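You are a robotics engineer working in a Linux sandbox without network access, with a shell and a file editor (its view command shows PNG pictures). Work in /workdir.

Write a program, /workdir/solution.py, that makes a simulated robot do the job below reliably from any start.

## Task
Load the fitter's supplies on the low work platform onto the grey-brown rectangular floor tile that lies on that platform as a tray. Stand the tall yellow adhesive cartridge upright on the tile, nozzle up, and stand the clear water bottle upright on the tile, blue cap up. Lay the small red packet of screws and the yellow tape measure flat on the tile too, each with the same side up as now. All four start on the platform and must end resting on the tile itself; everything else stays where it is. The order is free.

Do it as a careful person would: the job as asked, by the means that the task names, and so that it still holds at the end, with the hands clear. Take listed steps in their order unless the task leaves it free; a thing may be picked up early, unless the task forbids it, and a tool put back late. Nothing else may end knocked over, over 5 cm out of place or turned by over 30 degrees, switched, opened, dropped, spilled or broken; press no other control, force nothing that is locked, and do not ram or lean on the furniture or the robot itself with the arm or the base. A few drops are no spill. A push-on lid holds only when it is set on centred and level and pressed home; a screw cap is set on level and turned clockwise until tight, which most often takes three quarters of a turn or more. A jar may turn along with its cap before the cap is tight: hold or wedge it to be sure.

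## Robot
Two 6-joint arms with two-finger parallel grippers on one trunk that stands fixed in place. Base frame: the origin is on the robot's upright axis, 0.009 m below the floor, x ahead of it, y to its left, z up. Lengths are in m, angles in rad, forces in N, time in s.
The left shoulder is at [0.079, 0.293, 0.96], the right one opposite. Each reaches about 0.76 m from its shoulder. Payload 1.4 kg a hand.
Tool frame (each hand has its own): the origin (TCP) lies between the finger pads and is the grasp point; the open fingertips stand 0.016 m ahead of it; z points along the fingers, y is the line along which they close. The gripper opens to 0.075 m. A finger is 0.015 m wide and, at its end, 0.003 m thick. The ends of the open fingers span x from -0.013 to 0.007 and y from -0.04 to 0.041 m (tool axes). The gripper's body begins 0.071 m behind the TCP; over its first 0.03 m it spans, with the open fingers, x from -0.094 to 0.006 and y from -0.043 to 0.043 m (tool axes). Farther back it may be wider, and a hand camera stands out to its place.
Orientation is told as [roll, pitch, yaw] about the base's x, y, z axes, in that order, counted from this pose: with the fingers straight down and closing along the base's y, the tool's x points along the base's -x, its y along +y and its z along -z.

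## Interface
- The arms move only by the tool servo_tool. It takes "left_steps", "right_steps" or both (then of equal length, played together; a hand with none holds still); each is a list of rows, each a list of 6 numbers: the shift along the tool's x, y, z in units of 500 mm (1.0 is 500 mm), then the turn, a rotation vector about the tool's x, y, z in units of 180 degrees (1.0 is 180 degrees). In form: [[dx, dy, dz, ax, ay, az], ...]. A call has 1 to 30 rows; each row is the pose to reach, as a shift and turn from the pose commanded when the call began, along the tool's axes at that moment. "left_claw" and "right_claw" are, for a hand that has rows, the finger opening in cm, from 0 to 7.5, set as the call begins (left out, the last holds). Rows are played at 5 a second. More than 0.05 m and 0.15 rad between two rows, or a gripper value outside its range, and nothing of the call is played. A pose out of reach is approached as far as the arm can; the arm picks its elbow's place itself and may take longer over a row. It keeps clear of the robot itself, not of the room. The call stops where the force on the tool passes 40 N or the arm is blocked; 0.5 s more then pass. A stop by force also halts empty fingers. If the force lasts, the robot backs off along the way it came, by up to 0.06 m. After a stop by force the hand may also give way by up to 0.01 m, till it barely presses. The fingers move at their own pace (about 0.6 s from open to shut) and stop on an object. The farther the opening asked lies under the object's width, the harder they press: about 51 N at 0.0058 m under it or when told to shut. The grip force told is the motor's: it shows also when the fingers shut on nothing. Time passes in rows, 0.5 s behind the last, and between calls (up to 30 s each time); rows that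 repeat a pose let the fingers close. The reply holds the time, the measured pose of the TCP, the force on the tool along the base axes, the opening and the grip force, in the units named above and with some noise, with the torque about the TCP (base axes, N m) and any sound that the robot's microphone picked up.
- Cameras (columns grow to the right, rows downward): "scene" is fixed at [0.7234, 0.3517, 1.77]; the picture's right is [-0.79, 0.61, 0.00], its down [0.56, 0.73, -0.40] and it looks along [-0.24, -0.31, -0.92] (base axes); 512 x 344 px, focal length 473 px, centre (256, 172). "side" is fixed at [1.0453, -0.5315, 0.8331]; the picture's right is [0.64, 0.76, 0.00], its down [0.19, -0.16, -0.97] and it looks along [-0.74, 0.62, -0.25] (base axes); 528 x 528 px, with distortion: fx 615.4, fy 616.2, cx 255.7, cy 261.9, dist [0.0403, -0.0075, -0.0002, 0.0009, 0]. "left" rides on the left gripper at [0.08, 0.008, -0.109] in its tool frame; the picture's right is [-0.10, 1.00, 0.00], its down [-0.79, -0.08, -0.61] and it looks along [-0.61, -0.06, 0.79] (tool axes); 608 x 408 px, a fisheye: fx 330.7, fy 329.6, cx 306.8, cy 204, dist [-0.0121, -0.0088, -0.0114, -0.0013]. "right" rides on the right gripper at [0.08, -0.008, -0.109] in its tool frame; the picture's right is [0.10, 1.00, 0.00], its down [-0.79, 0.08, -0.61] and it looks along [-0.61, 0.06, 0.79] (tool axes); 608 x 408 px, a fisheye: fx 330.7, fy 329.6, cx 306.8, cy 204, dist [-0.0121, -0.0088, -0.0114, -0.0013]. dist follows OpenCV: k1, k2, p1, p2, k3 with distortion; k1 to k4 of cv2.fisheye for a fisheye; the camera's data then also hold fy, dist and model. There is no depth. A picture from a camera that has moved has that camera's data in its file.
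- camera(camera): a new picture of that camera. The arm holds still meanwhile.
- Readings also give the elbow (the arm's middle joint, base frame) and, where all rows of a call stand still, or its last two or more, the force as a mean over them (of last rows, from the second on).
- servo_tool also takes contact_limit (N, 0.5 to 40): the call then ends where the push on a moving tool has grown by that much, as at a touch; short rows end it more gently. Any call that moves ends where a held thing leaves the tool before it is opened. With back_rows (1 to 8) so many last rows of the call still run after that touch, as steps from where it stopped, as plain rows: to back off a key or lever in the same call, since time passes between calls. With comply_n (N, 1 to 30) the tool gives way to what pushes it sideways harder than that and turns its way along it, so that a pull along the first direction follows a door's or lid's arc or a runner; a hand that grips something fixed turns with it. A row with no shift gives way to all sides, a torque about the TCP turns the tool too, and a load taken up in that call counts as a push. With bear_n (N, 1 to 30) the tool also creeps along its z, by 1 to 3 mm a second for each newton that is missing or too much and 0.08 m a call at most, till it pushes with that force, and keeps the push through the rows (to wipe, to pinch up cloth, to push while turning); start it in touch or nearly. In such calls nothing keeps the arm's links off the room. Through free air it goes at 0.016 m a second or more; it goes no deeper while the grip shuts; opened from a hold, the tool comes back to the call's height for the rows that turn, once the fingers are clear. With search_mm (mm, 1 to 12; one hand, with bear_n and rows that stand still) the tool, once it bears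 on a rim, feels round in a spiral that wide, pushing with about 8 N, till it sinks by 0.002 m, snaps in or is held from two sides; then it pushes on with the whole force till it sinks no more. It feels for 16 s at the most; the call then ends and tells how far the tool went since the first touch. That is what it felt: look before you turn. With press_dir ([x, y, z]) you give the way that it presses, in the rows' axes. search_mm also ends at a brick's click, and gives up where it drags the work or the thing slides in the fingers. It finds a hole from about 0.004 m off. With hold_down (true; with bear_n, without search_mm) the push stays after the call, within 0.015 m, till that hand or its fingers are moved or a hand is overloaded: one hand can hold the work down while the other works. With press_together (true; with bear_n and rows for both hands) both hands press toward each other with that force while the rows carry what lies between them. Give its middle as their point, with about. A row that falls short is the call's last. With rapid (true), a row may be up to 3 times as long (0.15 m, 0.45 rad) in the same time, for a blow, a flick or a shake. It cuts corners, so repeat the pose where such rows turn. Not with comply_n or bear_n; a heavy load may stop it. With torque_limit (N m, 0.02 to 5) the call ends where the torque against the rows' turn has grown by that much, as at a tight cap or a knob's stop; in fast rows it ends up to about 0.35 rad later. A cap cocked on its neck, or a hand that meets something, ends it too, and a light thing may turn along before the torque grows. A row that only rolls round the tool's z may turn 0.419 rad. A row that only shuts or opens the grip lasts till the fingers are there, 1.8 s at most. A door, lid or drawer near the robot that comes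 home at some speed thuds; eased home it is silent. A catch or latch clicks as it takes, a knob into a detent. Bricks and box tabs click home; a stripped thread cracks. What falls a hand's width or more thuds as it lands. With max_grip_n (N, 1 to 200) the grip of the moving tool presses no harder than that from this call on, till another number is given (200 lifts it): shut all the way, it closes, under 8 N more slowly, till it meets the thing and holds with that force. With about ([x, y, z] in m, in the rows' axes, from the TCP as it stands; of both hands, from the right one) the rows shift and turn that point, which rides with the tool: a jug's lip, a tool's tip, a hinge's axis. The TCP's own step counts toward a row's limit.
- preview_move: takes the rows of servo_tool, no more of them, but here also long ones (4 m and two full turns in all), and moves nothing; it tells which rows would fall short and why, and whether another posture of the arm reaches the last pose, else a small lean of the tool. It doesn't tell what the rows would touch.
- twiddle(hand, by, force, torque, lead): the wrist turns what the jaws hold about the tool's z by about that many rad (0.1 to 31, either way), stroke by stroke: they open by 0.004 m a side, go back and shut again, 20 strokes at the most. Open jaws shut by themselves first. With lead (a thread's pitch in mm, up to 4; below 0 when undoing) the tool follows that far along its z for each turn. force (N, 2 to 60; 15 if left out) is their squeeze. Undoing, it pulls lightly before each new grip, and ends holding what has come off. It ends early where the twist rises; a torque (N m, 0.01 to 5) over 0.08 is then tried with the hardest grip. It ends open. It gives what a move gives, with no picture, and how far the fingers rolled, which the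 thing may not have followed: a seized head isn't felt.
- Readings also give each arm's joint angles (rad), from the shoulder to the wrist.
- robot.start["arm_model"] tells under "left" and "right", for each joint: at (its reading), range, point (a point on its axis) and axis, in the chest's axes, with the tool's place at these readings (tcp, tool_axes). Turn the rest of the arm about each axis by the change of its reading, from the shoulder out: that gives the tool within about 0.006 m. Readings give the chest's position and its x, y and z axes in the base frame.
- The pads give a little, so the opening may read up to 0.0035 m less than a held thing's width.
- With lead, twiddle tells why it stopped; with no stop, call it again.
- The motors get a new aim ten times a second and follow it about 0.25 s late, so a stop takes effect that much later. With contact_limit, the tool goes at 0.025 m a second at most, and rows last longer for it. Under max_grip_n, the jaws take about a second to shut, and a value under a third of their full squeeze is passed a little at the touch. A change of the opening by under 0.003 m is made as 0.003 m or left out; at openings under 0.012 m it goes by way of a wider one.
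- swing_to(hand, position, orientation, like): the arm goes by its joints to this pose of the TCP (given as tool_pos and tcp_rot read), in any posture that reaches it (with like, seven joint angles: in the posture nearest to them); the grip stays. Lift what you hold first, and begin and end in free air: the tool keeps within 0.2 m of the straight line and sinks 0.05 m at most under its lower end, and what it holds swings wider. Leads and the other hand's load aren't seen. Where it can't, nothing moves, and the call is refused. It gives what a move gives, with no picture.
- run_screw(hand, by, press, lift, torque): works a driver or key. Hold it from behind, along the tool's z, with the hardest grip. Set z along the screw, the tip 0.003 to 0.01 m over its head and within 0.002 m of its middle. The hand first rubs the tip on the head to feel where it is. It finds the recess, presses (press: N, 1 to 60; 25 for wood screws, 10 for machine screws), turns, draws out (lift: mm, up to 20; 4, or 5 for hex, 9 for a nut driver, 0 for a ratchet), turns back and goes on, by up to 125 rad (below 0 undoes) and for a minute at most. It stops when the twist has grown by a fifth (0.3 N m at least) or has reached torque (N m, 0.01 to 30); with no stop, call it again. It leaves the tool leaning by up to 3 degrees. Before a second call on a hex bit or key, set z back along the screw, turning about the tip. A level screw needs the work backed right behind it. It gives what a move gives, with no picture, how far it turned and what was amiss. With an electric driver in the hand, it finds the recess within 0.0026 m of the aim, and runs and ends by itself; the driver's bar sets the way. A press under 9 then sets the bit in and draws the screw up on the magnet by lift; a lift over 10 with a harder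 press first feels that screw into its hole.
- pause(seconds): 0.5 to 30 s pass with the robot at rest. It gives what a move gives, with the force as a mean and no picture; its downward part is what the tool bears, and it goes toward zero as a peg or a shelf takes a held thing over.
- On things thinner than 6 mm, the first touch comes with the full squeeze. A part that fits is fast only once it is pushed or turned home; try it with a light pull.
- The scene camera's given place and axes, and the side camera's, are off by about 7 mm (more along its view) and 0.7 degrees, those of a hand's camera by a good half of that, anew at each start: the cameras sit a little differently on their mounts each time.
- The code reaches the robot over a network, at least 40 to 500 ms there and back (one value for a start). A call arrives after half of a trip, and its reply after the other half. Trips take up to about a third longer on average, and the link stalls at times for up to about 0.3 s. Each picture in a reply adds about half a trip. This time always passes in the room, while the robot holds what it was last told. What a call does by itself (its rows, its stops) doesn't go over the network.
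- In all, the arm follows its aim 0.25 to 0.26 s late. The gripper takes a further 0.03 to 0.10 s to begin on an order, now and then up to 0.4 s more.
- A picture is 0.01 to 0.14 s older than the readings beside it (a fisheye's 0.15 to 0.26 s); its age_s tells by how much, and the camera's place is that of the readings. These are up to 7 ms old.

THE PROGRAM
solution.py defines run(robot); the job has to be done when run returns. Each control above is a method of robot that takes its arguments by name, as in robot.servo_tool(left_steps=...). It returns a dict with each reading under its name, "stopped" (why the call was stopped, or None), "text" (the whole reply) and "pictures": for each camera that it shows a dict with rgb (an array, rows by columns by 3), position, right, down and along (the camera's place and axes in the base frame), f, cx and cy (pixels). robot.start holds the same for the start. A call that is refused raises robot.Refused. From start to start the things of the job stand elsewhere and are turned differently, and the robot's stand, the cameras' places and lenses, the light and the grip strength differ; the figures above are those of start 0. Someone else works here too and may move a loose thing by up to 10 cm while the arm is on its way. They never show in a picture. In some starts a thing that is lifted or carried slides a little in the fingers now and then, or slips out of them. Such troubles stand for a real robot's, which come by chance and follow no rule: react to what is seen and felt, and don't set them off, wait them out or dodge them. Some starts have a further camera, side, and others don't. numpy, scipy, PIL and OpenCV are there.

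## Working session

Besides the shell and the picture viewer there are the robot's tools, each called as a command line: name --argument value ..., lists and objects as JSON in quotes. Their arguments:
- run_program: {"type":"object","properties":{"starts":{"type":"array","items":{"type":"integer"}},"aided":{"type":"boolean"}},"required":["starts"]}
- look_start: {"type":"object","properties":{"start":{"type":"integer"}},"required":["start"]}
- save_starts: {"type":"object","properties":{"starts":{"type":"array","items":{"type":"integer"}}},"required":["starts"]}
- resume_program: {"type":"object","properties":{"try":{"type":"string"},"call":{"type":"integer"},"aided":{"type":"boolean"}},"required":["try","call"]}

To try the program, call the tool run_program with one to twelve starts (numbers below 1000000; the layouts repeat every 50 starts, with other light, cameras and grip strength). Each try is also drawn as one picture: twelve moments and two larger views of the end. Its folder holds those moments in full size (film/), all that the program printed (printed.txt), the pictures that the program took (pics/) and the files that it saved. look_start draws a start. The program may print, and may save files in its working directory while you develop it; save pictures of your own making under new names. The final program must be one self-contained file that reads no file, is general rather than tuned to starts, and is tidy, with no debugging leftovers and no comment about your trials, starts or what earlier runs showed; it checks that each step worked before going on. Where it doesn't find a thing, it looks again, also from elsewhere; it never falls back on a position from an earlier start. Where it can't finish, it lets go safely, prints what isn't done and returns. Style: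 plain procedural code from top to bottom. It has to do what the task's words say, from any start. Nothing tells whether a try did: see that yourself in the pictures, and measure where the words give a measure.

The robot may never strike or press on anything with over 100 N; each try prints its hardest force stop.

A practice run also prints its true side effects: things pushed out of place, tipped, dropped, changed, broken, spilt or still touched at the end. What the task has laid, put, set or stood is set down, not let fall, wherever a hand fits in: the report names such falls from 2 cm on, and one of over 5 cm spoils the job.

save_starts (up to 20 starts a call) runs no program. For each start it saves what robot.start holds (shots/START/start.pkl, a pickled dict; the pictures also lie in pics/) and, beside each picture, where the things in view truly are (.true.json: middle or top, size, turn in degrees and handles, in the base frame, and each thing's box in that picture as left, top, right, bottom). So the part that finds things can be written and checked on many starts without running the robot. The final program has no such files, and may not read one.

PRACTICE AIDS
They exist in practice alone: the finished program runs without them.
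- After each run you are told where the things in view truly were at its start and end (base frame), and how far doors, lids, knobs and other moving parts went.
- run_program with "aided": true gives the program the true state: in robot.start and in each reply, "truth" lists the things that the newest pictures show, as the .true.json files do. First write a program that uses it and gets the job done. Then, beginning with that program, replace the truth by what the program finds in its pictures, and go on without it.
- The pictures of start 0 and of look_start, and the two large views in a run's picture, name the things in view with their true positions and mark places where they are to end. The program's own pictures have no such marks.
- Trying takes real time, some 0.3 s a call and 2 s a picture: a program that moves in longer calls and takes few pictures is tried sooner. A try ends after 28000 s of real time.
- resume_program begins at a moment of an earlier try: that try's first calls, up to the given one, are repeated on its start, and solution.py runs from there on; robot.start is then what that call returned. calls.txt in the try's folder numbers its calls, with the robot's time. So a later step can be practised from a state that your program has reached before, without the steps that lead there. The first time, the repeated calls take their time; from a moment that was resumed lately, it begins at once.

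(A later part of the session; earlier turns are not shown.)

```bash
cd /workdir && ls && wc -l src/*.py && cat src/a_base.py src/b_vision.py
```

```text
D.pkl
D2.pkl
an1.py
an2.py
cam0.py
dev.py
ed.py
fing.py
kin0.py
pics
runs
shots
solution.py
src
start0
t_plan.py
tl.py
v
  181 src/a_base.py
  210 src/b_vision.py
   91 src/c_find.py
  246 src/d_world.py
  251 src/e_plan.py
  979 total
"""Load the cartridge, the bottle, the screw packet and the tape measure onto the tile.

The program surveys the platform with the scene camera and both hand cameras, which also
calibrates the arms. Then it takes one thing after the other: it plans a grasp and a free
place, closes in under the hand camera, carries the thing low and sets it down by touch.
Poses are 4 x 4 matrices in the base frame; lengths are in metres.
"""
import itertools

import cv2
import numpy as np
from scipy import ndimage
from scipy.spatial import cKDTree
from scipy.spatial.transform import Rotation

HANDS = ("right", "left")
SIDE = {"left": 1.0, "right": -1.0}
THINGS = ("tape", "cartridge", "bottle", "packet")
TALL = ("cartridge", "bottle")

# Sizes along each thing's own x, y and z; its origin is the middle of its underside.
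SIZE = {
    "deck": (0.305, 0.680, 0.0),
    "tile": (0.150, 0.260, 0.008),
    "tape": (0.069, 0.069, 0.036),
    "packet": (0.075, 0.050, 0.026),
    "cartridge": (0.047, 0.047, 0.230),
    "bottle": (0.062, 0.062, 0.220),
}
# Heights and radii of the round things.
PROFILE = {
    "cartridge": ([0.0, 0.215, 0.216, 0.230], [0.0235, 0.0235, 0.008, 0.008]),
    "bottle": ([0.0, 0.152, 0.200, 0.220], [0.031, 0.031, 0.015, 0.015]),
}
# The part of the room in which the platform is sought: x range, y range and rough height.
WORK_X, WORK_Y, WORK_Z = (0.18, 0.82), (-0.52, 0.54), 0.50

FINGERS_DOWN = np.diag([-1.0, 1.0, -1.0])
FULL_OPENING = 0.075
# A finger's outline as its hand camera sees it: tool x, distance outside the pad, tool z.
FINGER_OUTLINE = np.array([
    [-0.0344, 0.0, -0.0238], [-0.0229, 0.0, -0.0054], [-0.0092, 0.0, 0.0120],
    [-0.0027, 0.0, 0.0158], [0.0060, 0.0, 0.0131], [0.0060, 0.0021, 0.0132],
    [0.0060, 0.0068, -0.0131], [0.0060, 0.0102, -0.0216], [0.0060, 0.0162, -0.0356],
    [0.0060, 0.0217, -0.0491], [0.0060, 0.0229, -0.0539], [0.0060, 0.0225, -0.0678]])


# ---------------------------------------------------------------- geometry

def frame(position, axes=np.eye(3)):
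    pose = np.eye(4)
    pose[:3, :3], pose[:3, 3] = axes, position
    return pose


def turn(vector):
    return cv2.Rodrigues(np.array(vector, float))[0]


def upright(position, yaw=0.0):
    return frame(position, turn([0, 0, yaw]))


def yaw_of(pose):
    """Heading of a thing or a tool, told by its y axis."""
    return np.arctan2(-pose[0, 1], pose[1, 1])


def apply(pose, points):
    return np.asarray(points, float) @ pose[:3, :3].T + pose[:3, 3]


def nudge(pose, change):
    """Shift a pose by change[:3] and turn it about its own origin by change[3:], in base axes."""
    return frame(pose[:3, 3] + change[:3], turn(change[3:]) @ pose[:3, :3])


def shifted(pose, shift):
    return frame(pose[:3, 3] + shift, pose[:3, :3])


def difference(start, end):
    """The change that nudges start into end."""
    twist = Rotation.from_matrix(end[:3, :3] @ start[:3, :3].T).as_rotvec()
    return np.r_[end[:3, 3] - start[:3, 3], twist]


def ramp(value, low, high):
    return np.clip((value - low) / (high - low), 0, 1)


def grid(*ranges):
    return np.stack(np.meshgrid(*ranges, indexing="ij"), -1)


def arc(radius, height, angles):
    angles = np.asarray(angles, float)
    return np.c_[radius * np.cos(angles), radius * np.sin(angles), np.full(len(angles), height)]


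def circle(radius, height, count=36):
    return arc(radius, height, np.arange(count) * 2 * np.pi / count)


def corners(length, width, *heights):
    return grid([-length / 2, length / 2], [-width / 2, width / 2], heights).reshape(-1, 3)


def rounded_block(side, height):
    """Surface points of a square block with well rounded edges (a superellipsoid)."""
    ring = circle(1.0, 0.0, 40)
    ring /= np.sum(abs(ring) ** 6.9, 1, keepdims=True) ** (1 / 6.9)
    section = arc(1.0, 0.0, np.linspace(-1.15, 1.15, 9))
    section /= np.sum(abs(section) ** 4.4, 1, keepdims=True) ** (1 / 4.4)
    return np.vstack([ring * out * side / 2 + [0, 0, (1 + up) * height / 2] for out, up, _ in section])


def tool_pose(position, yaw, tilt, lean=0.0):
    """Fingers down, tilted forward by tilt, leant sideways by lean and headed along yaw."""
    return frame(position, turn([0, 0, yaw]) @ turn([lean, 0, 0]) @ turn([0, -tilt, 0]) @ FINGERS_DOWN)


def between(start, end, shares):
    change = difference(start, end)
    return [nudge(start, change * share) for share in shares]


def outside(pose, size, points):
    """How far points lie outside a rectangle, seen from above (negative inside)."""
    local = apply(np.linalg.inv(pose), points)[..., :2]
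    return (abs(local) - np.array(size[:2]) / 2).max(-1)


# ---------------------------------------------------------------- arm kinematics

ARM_BASE = np.array([0.06, 0.30, 0.96])
SHOULDER_OUT, UPPER_ARM, FOREARM, FOREARM_BEND, WRIST_LINK = 0.02, 0.264, 0.2522, 0.2402, 0.074
WRIST_IN_TOOL = np.array([-0.044, 0.0, -0.1663])


def bearing(hand, position):
    """Direction from an arm's base to a place."""
    return np.arctan2(position[1] - SIDE[hand] * ARM_BASE[1], position[0] - ARM_BASE[0])


def posture(hand, tools):
    """Joint places and axes for one or many tool poses, and how far inside its reach the arm is."""
    base = ARM_BASE * [1, SIDE[hand], 1]
    up = np.array([0.0, 0.0, 1.0])
    along = tools[..., :3, 2]
    wrist = tools[..., :3, 3] + tools[..., :3, :3] @ WRIST_IN_TOOL
    out = (wrist - base) * [1, 1, 0]
    out = out / np.linalg.norm(out, axis=-1, keepdims=True)
    across = np.cross(up, out)
    pitch = np.arctan2(-along[..., 2], np.sum(along * out, -1))
    link = out * np.cos(pitch)[..., None] - up * np.sin(pitch)[..., None]
    shoulder, knuckle = base + SHOULDER_OUT * out, wrist - WRIST_LINK * link
    span = np.linalg.norm(knuckle - shoulder, axis=-1)
    dip = np.arctan2(shoulder[..., 2] - knuckle[..., 2], np.sum((knuckle - shoulder) * out, -1))
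    excess = UPPER_ARM ** 2 - FOREARM ** 2
    upper = dip - np.arccos(np.clip((span ** 2 + excess) / (2 * span * UPPER_ARM), -1, 1))
    fore = dip + np.arccos(np.clip((span ** 2 - excess) / (2 * span * FOREARM), -1, 1))
    elbow = shoulder + UPPER_ARM * (out * np.cos(upper)[..., None] - up * np.sin(upper)[..., None])
    swivel = np.cross(link, across)
    roll = np.arccos(np.clip(-np.sum(swivel * tools[..., :3, 0], -1), -1, 1))
    spare_angle = np.min([0.489 - upper, 1.536 - abs(pitch - fore - FOREARM_BEND), 2.059 - roll,
                          3.054 - FOREARM_BEND - fore + upper], axis=0)
    return {"points": [base, shoulder, elbow, knuckle, wrist, wrist],
            "axes": [up, across, across, across, swivel, along],
            "spare": np.minimum(UPPER_ARM + FOREARM - span, 0.1 * spare_angle)}


def error_basis(hand, tool):
    """How the tool's pose changes with an offset in each joint, a shift of the arm and the wrist's sag."""
    arm = posture(hand, tool)
    joints = np.transpose([np.r_[np.cross(axis, tool[:3, 3] - point), axis]
                           for point, axis in zip(arm["points"], arm["axes"])])
    overhang = np.cross(tool[:3, 2], [0, 0, -1]) @ arm["axes"][3]
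    return np.c_[joints, np.eye(6)[:, :3], joints[:, 3] * overhang]


# ---------------------------------------------------------------- pictures

def camera_pose(picture):
    axes = np.transpose([picture["right"], picture["down"], picture["along"]])
    return frame(picture["position"], Rotation.from_matrix(axes).as_matrix())


def white_balance(picture):
    """Channel gains that bring the room's near-grey surfaces to one tint in every camera."""
    rgb = picture["rgb"].reshape(-1, 3).astype(float) + 1
    grey = rgb[(rgb.max(1) < 1.4 * rgb.min(1)) & (rgb.min(1) > 55) & (rgb.max(1) < 240)]
    if len(grey) < 1000:
        return np.ones(3)
    return np.clip([1.08, 1.0, 0.93] / np.median(grey / grey[:, 1:2], axis=0), 0.8, 1.25)


def make_view(picture, gains):
    """A picture with, for each colour, a membership map and a contrast map for finding edges."""
    rgb = (picture["rgb"] * gains).astype(np.float32)
    r, g, b = cv2.split(cv2.GaussianBlur(rgb, (0, 0), 0.8) + 3)
    green, blue = g / r, b / g
    yellow = ramp(green - blue, 0.17, 0.30) * ramp(green, 0.60, 0.68) * ramp(blue, 0.70, 0.58)
    grey = ramp(b / r, 0.56, 0.70)
    colours = {
        "yellow": (yellow, g - 1.2 * b),
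        "disc": (1 - yellow, 1.2 * b - g),
        "red": (ramp(green, 0.60, 0.48) * ramp(blue - green, 0.08, 0.20), r - 1.6 * g),
        "blue": (ramp(b / r, 1.35, 1.9) * ramp(b - r, 8, 20), b - r),
        "grey": (grey * ramp(g, 30, 45), b),
        "wood": ((1 - grey) * ramp(green, 0.92, 0.84), r - b),
        "dark": (ramp(r, 110, 70), -80 * np.log(r + 60)),
    }
    return {"pose": camera_pose(picture), "colours": colours, "light": g,
            "focal": np.array([picture["f"], picture.get("fy", picture["f"])]),
            "centre": np.array([picture["cx"], picture["cy"]]) - 0.5,
            "fisheye": picture.get("model") == "fisheye", "dist": picture.get("dist", [0, 0]),
            "open": np.pad(np.ones(np.subtract(g.shape, 4), np.float32), 2), "edges": {}}


def project(view, points, camera=None):
    camera = view["pose"] if camera is None else camera
    local = (points - camera[:3, 3]) @ camera[:3, :3]
    off_axis = np.hypot(local[..., 0], local[..., 1]) + 1e-12
    if view["fisheye"]:
        radius, terms = np.minimum(np.arctan2(off_axis, local[..., 2]), 1.35), view["dist"][:4]
    else:
        radius, terms = np.minimum(off_axis / np.maximum(local[..., 2], 1e-6), 1.5), view["dist"][:2]
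    radius = radius * (1 + sum(k * radius ** (2 * i + 2) for i, k in enumerate(terms)))
    return local[..., :2] * (radius / off_axis)[..., None] * view["focal"] + view["centre"]


def sample(image, pixels):
    return ndimage.map_coordinates(image, [pixels[..., 1], pixels[..., 0]], order=1, mode="nearest")


def finger_outlines(opening):
    finger = FINGER_OUTLINE + [0, opening / 2, 0]
    return [finger, finger * [1, -1, 1]]


def mask_hand(view, tool, opening):
    """Mark what the hand's own fingers and body cover in its camera's picture."""
    covered = np.zeros(view["open"].shape, np.uint8)
    for finger in finger_outlines(opening):
        outline = np.vstack([finger, finger[-1] - [0.09, 0, 0], finger[0] - [0.05, 0, 0.03]])
        cv2.fillPoly(covered, [project(view, apply(tool, outline)).round().astype(np.int32)], 1)
    covered[int(project(view, apply(tool, [0.006, 0, -0.056]))[1]):] = 1
    view["open"] = view["open"] * (1 - cv2.dilate(covered, np.ones((7, 7), np.uint8)))


# ---------------------------------------------------------------- outlines and fitting

# Convex parts whose silhouettes are traced: colour and corner points.
PARTS = {
    "tile": [("grey", corners(*SIZE["tile"][:2], 0.0065, SIZE["tile"][2]))],
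    "tape": [("yellow", rounded_block(0.070, 0.0364)), ("disc", circle(0.0215, 0.036))],
    "packet": [("red", corners(0.049, 0.045, 0.026))],
    "bottle": [("blue", np.vstack([circle(0.0147, 0.2075), circle(0.0147, 0.220)]))],
}
SLEEVE = (0.0243, 0.010, 0.2044)  # the cartridge's yellow sleeve: radius, lower and upper end


def silhouette(vertices, eye):
    """The closed outline of a convex body as seen from eye."""
    rays = vertices - eye
    rays /= np.linalg.norm(rays, axis=1, keepdims=True)
    axes = np.linalg.svd(rays.mean(0)[None])[2]
    flat = rays @ axes[1:].T / np.maximum(abs(rays @ axes[0]), 0.02)[:, None]
    order = cv2.convexHull((1000 * flat).astype(np.float32), returnPoints=False)[:, 0]
    return vertices[np.r_[order, order[0]]]


def outlines(name, eye):
    """Colour and outline of each traced part of a thing; eye is in the thing's frame."""
    if name == "fingers":
        return [("dark", finger) for finger in finger_outlines(FULL_OPENING)]
    if name != "cartridge":
        return [(colour, silhouette(vertices, eye)) for colour, vertices in PARTS[name]]
    radius, low, high = SLEEVE
    half = np.arccos(min(radius / np.hypot(eye[0], eye[1]), 0.99))
    angles = np.arctan2(eye[1], eye[0]) + np.linspace(-half, half, 13)
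    lower = arc(radius, low, angles)
    return [("yellow", np.vstack([lower, arc(radius, high, angles[::-1]), lower[:1]]))]


def hidden(eye, points, others):
    """Which points lie behind one of the tall things, seen from eye."""
    covered = np.zeros(points.shape[:-1], bool)
    for name in TALL:
        if name in others:
            to_thing = np.linalg.inv(others[name])
            start = apply(to_thing, points)
            ray = apply(to_thing, eye) - start
            ends = (np.array([0, SIZE[name][2]]) - start[..., 2:]) / (ray[..., 2:] + 1e-9)
            first, last = np.maximum(ends.min(-1), 0), np.minimum(ends.max(-1), 1)
            nearest = -np.sum(start[..., :2] * ray[..., :2], -1) / (np.sum(ray[..., :2] ** 2, -1) + 1e-12)
            passing = start + np.clip(nearest, first, last)[..., None] * ray
            radius = np.interp(passing[..., 2], *PROFILE[name]) + 0.003
            covered |= (first < last) & (np.hypot(passing[..., 0], passing[..., 1]) < radius)
    return covered


def trace(view, name, pose, reach, others):
    """Seek a thing's edges within reach pixels of where the pose puts them.

    Gives, for each edge found, the model point, the pixel and the edge's normal; and how many
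    outline points were in sight, of how many in all.
    """
    eye = view["pose"][:3, 3]
    others = {other: place for other, place in others.items() if other != name}
    offsets = np.arange(-reach - 2, reach + 2.1, 0.5)
    found, in_sight, total = [], 0, 0
    for colour, outline in outlines(name, apply(np.linalg.inv(pose), eye)):
        drawn = project(view, apply(pose, outline))
        run = np.r_[0, np.cumsum(np.linalg.norm(np.diff(drawn, axis=0), axis=1) + 1e-6)]
        count = int(np.clip(run[-1] / 3, 16, 90))
        stations = (np.arange(count) + 0.5) * run[-1] / count
        model, ahead = (np.transpose([np.interp(at, run, column) for column in outline.T])
                        for at in (stations, stations + 0.01 * run[-1] / count))
        pixels = project(view, apply(pose, model))
        normals = (project(view, apply(pose, ahead)) - pixels)[:, ::-1] * [1, -1]
        normals *= np.sign(cv2.contourArea(pixels.astype(np.float32), oriented=True))
        normals /= np.linalg.norm(normals, axis=1, keepdims=True) + 1e-12
        lines = pixels[:, None] + offsets[:, None] * normals[:, None]
        member, contrast = (sample(image, lines) for image in view["colours"][colour])
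        unmasked = sample(view["open"], lines) > 0.99
        step = contrast[:, 2:-6] - contrast[:, 6:-2]
        merit = step * (0.1 + member[:, :-8]) * unmasked[:, :-8] * unmasked[:, 8:]
        if colour not in ("grey", "dark"):
            merit = merit * (1.3 - member[:, 8:])
        rows, best = np.arange(count), merit.argmax(1)
        around = np.clip(best[:, None] + np.arange(-3, 4), 0, step.shape[1] - 1)
        weight = np.maximum(step[rows[:, None], around], 1e-3) ** 4
        offset = np.sum(weight * offsets[4:-4][around], 1) / weight.sum(1)
        middle = len(offsets) // 2
        visible = unmasked[:, middle - 4] & unmasked[:, middle + 4] & ~hidden(eye, apply(pose, model), others)
        good = visible & (merit[rows, best] > 2.5) & (member[rows, best] > 0.3)
        found.append(np.c_[model, pixels + offset[:, None] * normals, normals][good])
        in_sight, total = in_sight + visible.sum(), total + count
    return np.vstack(found), in_sight, total


def misfit(view, edges, pose, camera=None):
    """Distance in pixels of each traced edge from the model's outline."""
    return np.sum((project(view, apply(pose, edges[:, :3]), camera) - edges[:, 3:5]) * edges[:, 5:], 1)


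def solve(terms, values, mean, information, scale):
    """Two steps of robust least squares with a Gaussian prior; gives the values and their information.

    Each term is a residual function and the indices of the values that it takes; scale is the size
    of a good residual.
    """
    for _ in range(2):
        normal, gradient = information.copy(), information @ (values - mean)
        for function, indices in terms:
            residual = function(values[indices])
            slopes = np.array([function(values[indices] + 1e-6 * unit) - residual
                               for unit in np.eye(len(indices))]) / 1e-6
            weighted = slopes / (4 * scale ** 2 * (1 + (residual / (2 * scale)) ** 2) ** 2)
            normal[np.ix_(indices, indices)] += weighted @ slopes.T
            gradient[indices] += weighted @ residual
        values = values - np.linalg.solve(normal, gradient)
    return values, normal


def fit(views, name, guess, spread, slack, others):
    """Fit a thing's pose to its edges, from a guess that is within about slack metres of it.

    Gives the pose, the share of the outline in sight that matches, and how much of it is in sight.
    """
    information = np.diag(1 / np.square(spread))
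    change, pose = np.zeros(6), guess
    for share in (1.0, 0.7, 0.4, 0.2, 0.0):
        terms, reaches = [], []
        for view in views:
            distance = np.linalg.norm(view["pose"][:3, 3] - apply(pose, [0, 0, SIZE.get(name, [0] * 3)[2] / 2]))
            reaches.append(round(np.clip(share * slack * view["focal"][0] / distance, 3, 30)))
            edges = trace(view, name, pose, reaches[-1], others)[0]
            terms.append((lambda c, v=view, e=edges: misfit(v, e, nudge(guess, c)), np.arange(6)))
        change = solve(terms, change, 0.0, information, max(reaches) / 4)[0]
        pose = nudge(guess, change)
    matched, in_sight, shown = 0, 0, 0.0
    for view in views:
        edges, seen, total = trace(view, name, pose, 4, others)
        matched += np.sum(abs(misfit(view, edges, pose)) < 2.0)
        in_sight, shown = in_sight + seen, shown + seen / total
    return pose, matched / max(in_sight, 1), shown
```

```bash
cd /workdir && cat src/c_find.py src/d_world.py
```

```text
# ---------------------------------------------------------------- finding things

def find_rectangle(view, size, height, colour, surround, patch=None):
    """Where a level rectangle of one colour has another around it, and how clearly.

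    The tile's pose may be given as patch: its area then counts as having the colour.
    """
    cell = 0.005
    cells = grid(np.arange(*WORK_X, cell), np.arange(*WORK_Y, cell), [height + size[2]])[:, :, 0]
    pixels = project(view, cells)
    inner, outer = ((sample(view["colours"][name][0], pixels) - 0.5) * sample(view["open"], pixels)
                    for name in (colour, surround))
    if patch is not None:
        inner[outside(patch, SIZE["tile"], cells) < -0.02] = 0.5
    steps = np.arange(-int(np.hypot(*size[:2]) / 2 / cell) - 5, int(np.hypot(*size[:2]) / 2 / cell) + 6)
    offsets = grid(steps * cell, steps * cell, [0.0])[:, :, 0]
    best, best_score = None, -np.inf
    for yaw in np.radians(np.arange(-90, 90, 2)):
        edge = outside(upright([0, 0, 0], yaw), size, offsets)
        zones = ((inner / 2, edge < -0.02), (inner / 2, abs(edge + 0.011) < 0.009), (outer, abs(edge - 0.011) < 0.009))
        score = sum(cv2.filter2D(image, -1, (zone / zone.sum()).astype(np.float32), borderType=cv2.BORDER_CONSTANT)
                    for image, zone in zones)
        if score.max() > best_score:
            best, best_score = upright([*cells.reshape(-1, 3)[score.argmax(), :2], height], yaw), score.max()
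    return best, best_score


def standing_spread(name):
    """How far a fit may move a standing thing, as a change for nudge."""
    return [0.02, 0.02, 0.004, 1e-5, 1e-5, 1e-5 if name in TALL else 0.5]


def marks(name):
    """Points on a standing thing, each set with the colour that it has to show."""
    if name == "tape":
        return [("yellow", circle(0.027, 0.034, 10)), ("disc", circle(0.013, 0.036, 6))]
    if name == "packet":
        return [("red", np.vstack([circle(0.018, 0.026, 10), circle(0.008, 0.026, 4)]))]
    if name == "bottle":
        return [("blue", circle(0.009, 0.214, 6))]
    return [("yellow", np.vstack([circle(0.018, height, 5) for height in (0.02, 0.06, 0.10, 0.14, 0.17)]))]


def candidates(views, name, places, others):
    """The few places of a grid where the pictures show the thing's colours best."""
    score = np.ones(places.shape[:2])
    for colour, points in marks(name):
        points = places[:, :, None] + points
        agreed, seen = 0.0, 0.0
        for view in views:
            pixels = project(view, points)
            in_sight = sample(view["open"], pixels) * ~hidden(view["pose"][:3, 3], points, others)
            agreed = agreed + np.mean(in_sight * sample(view["colours"][colour][0], pixels), -1)
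            seen = seen + np.mean(in_sight, -1)
        score *= agreed / (seen + 0.15)
    score = ndimage.gaussian_filter(score, 0.7)
    peaks = (score == ndimage.maximum_filter(score, 9)) & (score > 0.2)
    return places[peaks][np.argsort(-score[peaks])[:3]]


def card_beside_label(views, pose):
    """How much brighter it is at the ends of the packet's label than at its sides."""
    strips = grid([-0.033, -0.030, 0.030, 0.033], np.linspace(-0.018, 0.018, 7), [0.026]).reshape(2, -1, 3)
    total = 0.0
    for view in views:
        ends, sides = (project(view, apply(pose, points)) for points in (strips, strips[..., [1, 0, 2]]))
        if min(sample(view["open"], pixels).mean() for pixels in (ends, sides)) > 0.7:
            ends, sides = (np.median(sample(view["light"], pixels), 1).min() for pixels in (ends, sides))
            total += np.log(ends / sides)
    return total


def find_thing(views, name, height, others, near=None, radius=0.14):
    """A standing thing's pose, sought over the whole platform or around near; None if it isn't seen."""
    others = {other: place for other, place in others.items() if other != name}
    ranges = (WORK_X, WORK_Y) if near is None else [(at - radius, at + radius) for at in near[:2, 3]]
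    places = grid(*(np.arange(*limits, 0.004) for limits in ranges), [height])[:, :, 0]
    spread = standing_spread(name)
    best_match, best = 0.55, None
    for place in candidates(views, name, places, others):
        for yaw in [0.0] if name in TALL else np.radians([0, 30, 60]):
            pose, match, shown = fit(views, name, upright(place, yaw), spread, 0.010, others)
            if match > best_match and shown > 0.4 and abs(pose[2, 3] - height) < 0.025:
                best_match, best = match, pose
        if best_match > 0.8:
            break
    if best is not None and name == "packet" and card_beside_label(views, best) < 0:
        best = fit(views, name, nudge(best, [0, 0, 0, 0, 0, np.pi / 2]), spread, 0.003, others)[0]
    return best


# ---------------------------------------------------------------- what is known of the world

# One vector with its covariance holds the deck's height, each thing's x, y, height over the deck
# and yaw, each arm's errors (see error_basis) and the error of the scene camera's pose.
PARTS_OF_STATE = {"height": 1, "tile": 4, **dict.fromkeys(THINGS, 4), "right": 10, "left": 10, "scene": 6}
STATE_SIZE = sum(PARTS_OF_STATE.values())
INDEX = dict(zip(PARTS_OF_STATE, np.split(np.arange(STATE_SIZE), np.cumsum(list(PARTS_OF_STATE.values())))))
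HAND_PLAY = [0.001] * 3 + [0.005] * 3  # what is left of a hand's error from picture to picture


def read_tool(reading, hand):
    axes = Rotation.from_euler("xyz", reading[f"{hand}_tcp_rot"]).as_matrix() @ FINGERS_DOWN
    return frame(reading[f"{hand}_tool_pos"], axes)


def set_state(world, key, values, covariance):
    index = INDEX[key]
    world["state"][index] = values
    world["covariance"][index], world["covariance"][:, index] = 0.0, 0.0
    world["covariance"][np.ix_(index, index)] = covariance


def new_world(start):
    world = {"reading": start, "state": np.zeros(STATE_SIZE), "covariance": np.eye(STATE_SIZE),
             "poses": {}, "views": [], "mount": {}, "given_mount": {},
             "opening": dict.fromkeys(HANDS, FULL_OPENING),
             "gains": {camera: white_balance(start["pictures"][camera]) for camera in ("scene", *HANDS)}}
    set_state(world, "height", WORK_Z, 0.02 ** 2)
    set_state(world, "scene", 0.0, np.diag(np.square([0.006, 0.006, 0.012, 0.01, 0.01, 0.01])))
    for hand in HANDS:
        # The arms' errors are large in angle, but small at the fingertips over the work.
        typical = tool_pose([0.42, 0.15 * SIDE[hand], 0.75], 0.0, 0.0)
        mixing = np.eye(10)
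        mixing[6:9, :6] = -error_basis(hand, typical)[:3, :6]
        mixing *= [0.015, 0.02, 0.02, 0.06, 0.03, 0.07, 0.005, 0.005, 0.004, 0.015]
        set_state(world, hand, np.r_[np.zeros(9), 0.018], mixing @ mixing.T)
        mount = np.linalg.inv(read_tool(start, hand)) @ camera_pose(start["pictures"][hand])
        world["mount"][hand] = world["given_mount"][hand] = mount
    return world


def deck_height(world):
    return world["state"][0]


def tool_error(world, hand, tool):
    return error_basis(hand, tool) @ world["state"][INDEX[hand]]


def true_tool(world, hand):
    tool = read_tool(world["reading"], hand)
    return nudge(tool, tool_error(world, hand, tool))


def footprint(name):
    """Discs that make up a thing seen from above: their middles and their radius."""
    if name in TALL:
        return np.zeros((1, 3)), SIZE[name][0] / 2
    radius = 0.014 if name == "tape" else 0.006
    sides = [np.linspace(radius - side / 2, side / 2 - radius, 4) for side in SIZE[name][:2]]
    return np.delete(grid(*sides, [0.0]).reshape(-1, 3), [5, 6, 9, 10], 0), radius


def tile_margins(world, name, pose):
    """How far a thing's outermost and innermost points lie within the tile's edges."""
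    middles, radius = footprint(name)
    within = -outside(world["poses"]["tile"], SIZE["tile"], apply(pose, middles))
    return within.min() - radius, within.max() + radius


def set_pose(world, name, pose):
    """Take a thing to be about here, whatever was known of it before."""
    level, doubt = 0.0, 0.0005
    if name != "tile":
        least, most = tile_margins(world, name, pose)
        if least > -0.008:
            level = SIZE["tile"][2]
        elif most > 0.0:
            level, doubt = SIZE["tile"][2] / 2, 0.005
    world["poses"][name] = upright([*pose[:2, 3], deck_height(world) + level], yaw_of(pose))
    set_state(world, name, [*pose[:2, 3], level, yaw_of(pose)],
              np.diag(np.square([0.03, 0.03, doubt, 1e-4 if name in TALL else 0.2])))


def view_pose(view, errors, play):
    if view["camera"] == "scene":
        return nudge(view["given"], errors)
    return nudge(view["tool"], view["basis"] @ errors + play) @ view["mount"]


def take_view(robot, world, camera):
    view = make_view(robot.camera(camera=camera)["pictures"][camera], world["gains"][camera])
    view.update(camera=camera, given=view["pose"])
    if camera in HANDS:
        tool = view["given"] @ np.linalg.inv(world["given_mount"][camera])
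        view.update(tool=tool, basis=error_basis(camera, tool), mount=world["mount"][camera])
    view["pose"] = view_pose(view, world["state"][INDEX[camera]], 0.0)
    if camera in HANDS:
        mask_hand(view, view["pose"] @ np.linalg.inv(view["mount"]), world["reading"][f"{camera}_grip_width"])
    return view


def adjust(world, views, names, reaches, keep=True):
    """Fit the things' places and the cameras' errors together to the edges in these views.

    A view's "seen" may hold, in its camera's frame, where it was found to show a thing: the first
    edges are sought there. With keep, the state's covariance takes in what the views tell.
    """
    size = STATE_SIZE + 6 * len(views)
    mean = np.r_[world["state"], np.zeros(6 * len(views))]
    information = np.diag(np.r_[np.zeros(STATE_SIZE), 1 / np.square(HAND_PLAY * len(views))])
    drift = np.zeros(STATE_SIZE)
    for name in names:
        drift[INDEX[name][:2]] = 0.0005 ** 2
    information[:STATE_SIZE, :STATE_SIZE] = np.linalg.inv(world["covariance"] + np.diag(drift))
    plays = np.arange(STATE_SIZE, size).reshape(-1, 6)
    placing = np.concatenate([INDEX[key] for key in ("height", *names)])

    def places(part):
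        return {name: upright([x, y, part[0] + level], yaw)
                for name, (x, y, level, yaw) in zip(names, part[1:len(placing)].reshape(-1, 4))}

    def residuals(part, view, edges):
        camera = view_pose(view, part[len(placing):-6], part[-6:])
        return np.concatenate([misfit(view, edges[name], pose, camera) for name, pose in places(part).items()])

    values = mean
    for reach in reaches:
        terms = []
        for view, play in zip(views, plays):
            seen = view.pop("seen", {})
            edges = {name: trace(view, name, view["pose"] @ seen[name] if name in seen else world["poses"][name],
                                 4 if name in seen else reach, world["poses"])[0] for name in names}
            terms.append((lambda part, v=view, e=edges: residuals(part, v, e),
                          np.r_[placing, INDEX[view["camera"]], play]))
        values, normal = solve(terms, values, mean, information, reach / 4)
        world["poses"].update(places(values[placing]))
        for view, play in zip(views, plays):
            view["pose"] = view_pose(view, values[INDEX[view["camera"]]], values[play])
    world["state"] = values[:STATE_SIZE].copy()
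    if keep:
        world["covariance"] = np.linalg.inv(normal)[:STATE_SIZE, :STATE_SIZE]


def calibrate_mount(world, hand, view):
    """Learn where a hand's camera really sits from the outline of its open fingers."""
    view["open"] = np.ones_like(view["open"])
    tool = view["pose"] @ np.linalg.inv(view["mount"])
    tool, match, _ = fit([view], "fingers", tool, [0.004] * 6, 0.010, {})
    if match > 0.6:
        world["mount"][hand] = np.linalg.inv(tool) @ view["pose"]
    return match > 0.6


def find_tile(world, view):
    pose, score = find_rectangle(view, SIZE["tile"], deck_height(world), "grey", "wood")
    pose, match, _ = fit([view], "tile", pose, [0.03, 0.03, 0.02, 0.05, 0.05, 0.1], 0.015, world["poses"])
    return pose if score > 0.4 and match > 0.45 else None


def calibrate(world, views):
    """Bring the first views into agreement, by the tile and then by all the things."""
    usable = []
    for view in views:
        tile = find_tile(world, view)
        if tile is not None and np.linalg.norm(tile[:2, 3] - world["poses"]["tile"][:2, 3]) < 0.10:
            view["seen"] = {"tile": np.linalg.inv(view["pose"]) @ tile}
            usable.append(view)
    if len({view["camera"] for view in usable}) < 3:
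        return False
    adjust(world, usable, ["tile"], (100, 16, 10, 6, 4), keep=False)
    for view in views:
        if not any(view is other for other in usable):
            view["pose"] = view_pose(view, world["state"][INDEX[view["camera"]]], 0.0)
    for reaches in ((8, 6, 4), (5, 3, 3)):
        for name in ("bottle", "cartridge", "tape", "packet"):
            pose = find_thing(views, name, deck_height(world), world["poses"])
            if pose is not None:
                set_pose(world, name, pose)
        adjust(world, views, list(world["poses"]), reaches, keep=reaches[-1] == 3)
    return True


def update(world, view):
    """Check every thing in sight against a new view, follow those that have moved, and adjust."""
    view["seen"] = {}
    for name in ("bottle", "cartridge", "tape", "packet", "tile"):
        if name not in world["poses"]:
            continue
        expected = world["poses"][name]
        _, in_sight, total = trace(view, name, expected, 3, world["poses"])
        if in_sight < 0.25 * total:
            continue
        pose, match, _ = fit([view], name, expected, standing_spread(name), 0.009, world["poses"])
        moved = np.linalg.norm(difference(expected, pose) * [1, 1, 1, 0, 0, 0.1]) > 0.009
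        if name == "tile":
            if moved or match < 0.4:
                continue
        elif moved or match < 0.6:
            pose = find_thing([view], name, deck_height(world) + 0.003, world["poses"], near=expected)
            if pose is None:
                if in_sight > 0.6 * total and match < 0.35:
                    del world["poses"][name]
                continue
            set_pose(world, name, pose)
        view["seen"][name] = np.linalg.inv(view["pose"]) @ pose
    found = dict(view["seen"])
    if found:
        adjust(world, [view], list(found), (16, 5, 3))
    world["views"].append(view)
    return found


def look(robot, world, camera):
    """Take a picture and learn from it. Gives the things that it shows, posed as this camera sees them."""
    view = take_view(robot, world, camera)
    found = update(world, view)
    eye = view_pose(view, world["state"][INDEX[camera]], 0.0)
    return {name: eye @ pose for name, pose in found.items()}


def clutter(world):
    """Points over the deck where the recent views show something else than the deck and the job's things."""
    cell = 0.005
    sides = [np.arange(0.015 - side / 2, side / 2 - 0.015, cell) for side in SIZE["deck"][:2]]
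    points = apply(world["deck"], grid(*sides, np.arange(0.012, 0.08, 0.008)))
    suspect, free = np.zeros(points.shape[:-1], bool), np.zeros(points.shape[:-1], bool)
    for view in world["views"]:
        eye, pixels = view["pose"][:3, 3], project(view, points)
        if eye[2] < deck_height(world) + 0.15:
            continue
        ground = eye + (points - eye) * (eye[2] - deck_height(world)) / (eye[2] - points[..., 2:])
        telling = ((sample(view["open"], pixels) > 0.99) & ~hidden(eye, ground, world["poses"])
                   & (outside(world["deck"], SIZE["deck"], ground) < -0.012))
        known = np.max([view["colours"][colour][0] for colour in ("wood", "yellow", "red")], 0)
        plain = ((sample(cv2.GaussianBlur(known, (0, 0), 1.0), pixels) > 0.6)
                 | (outside(world["poses"]["tile"], SIZE["tile"], ground) < 0.010)
                 & (sample(view["colours"]["grey"][0], pixels) > 0.2))
        free |= telling & plain
        suspect |= telling & ~plain
    for name, pose in world["poses"].items():
        free |= outside(pose, SIZE[name], points) < 0.004
    labels, _ = ndimage.label(suspect & ~free)
    return points[(labels > 0) & (np.bincount(labels.ravel())[labels] > 40)]
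```

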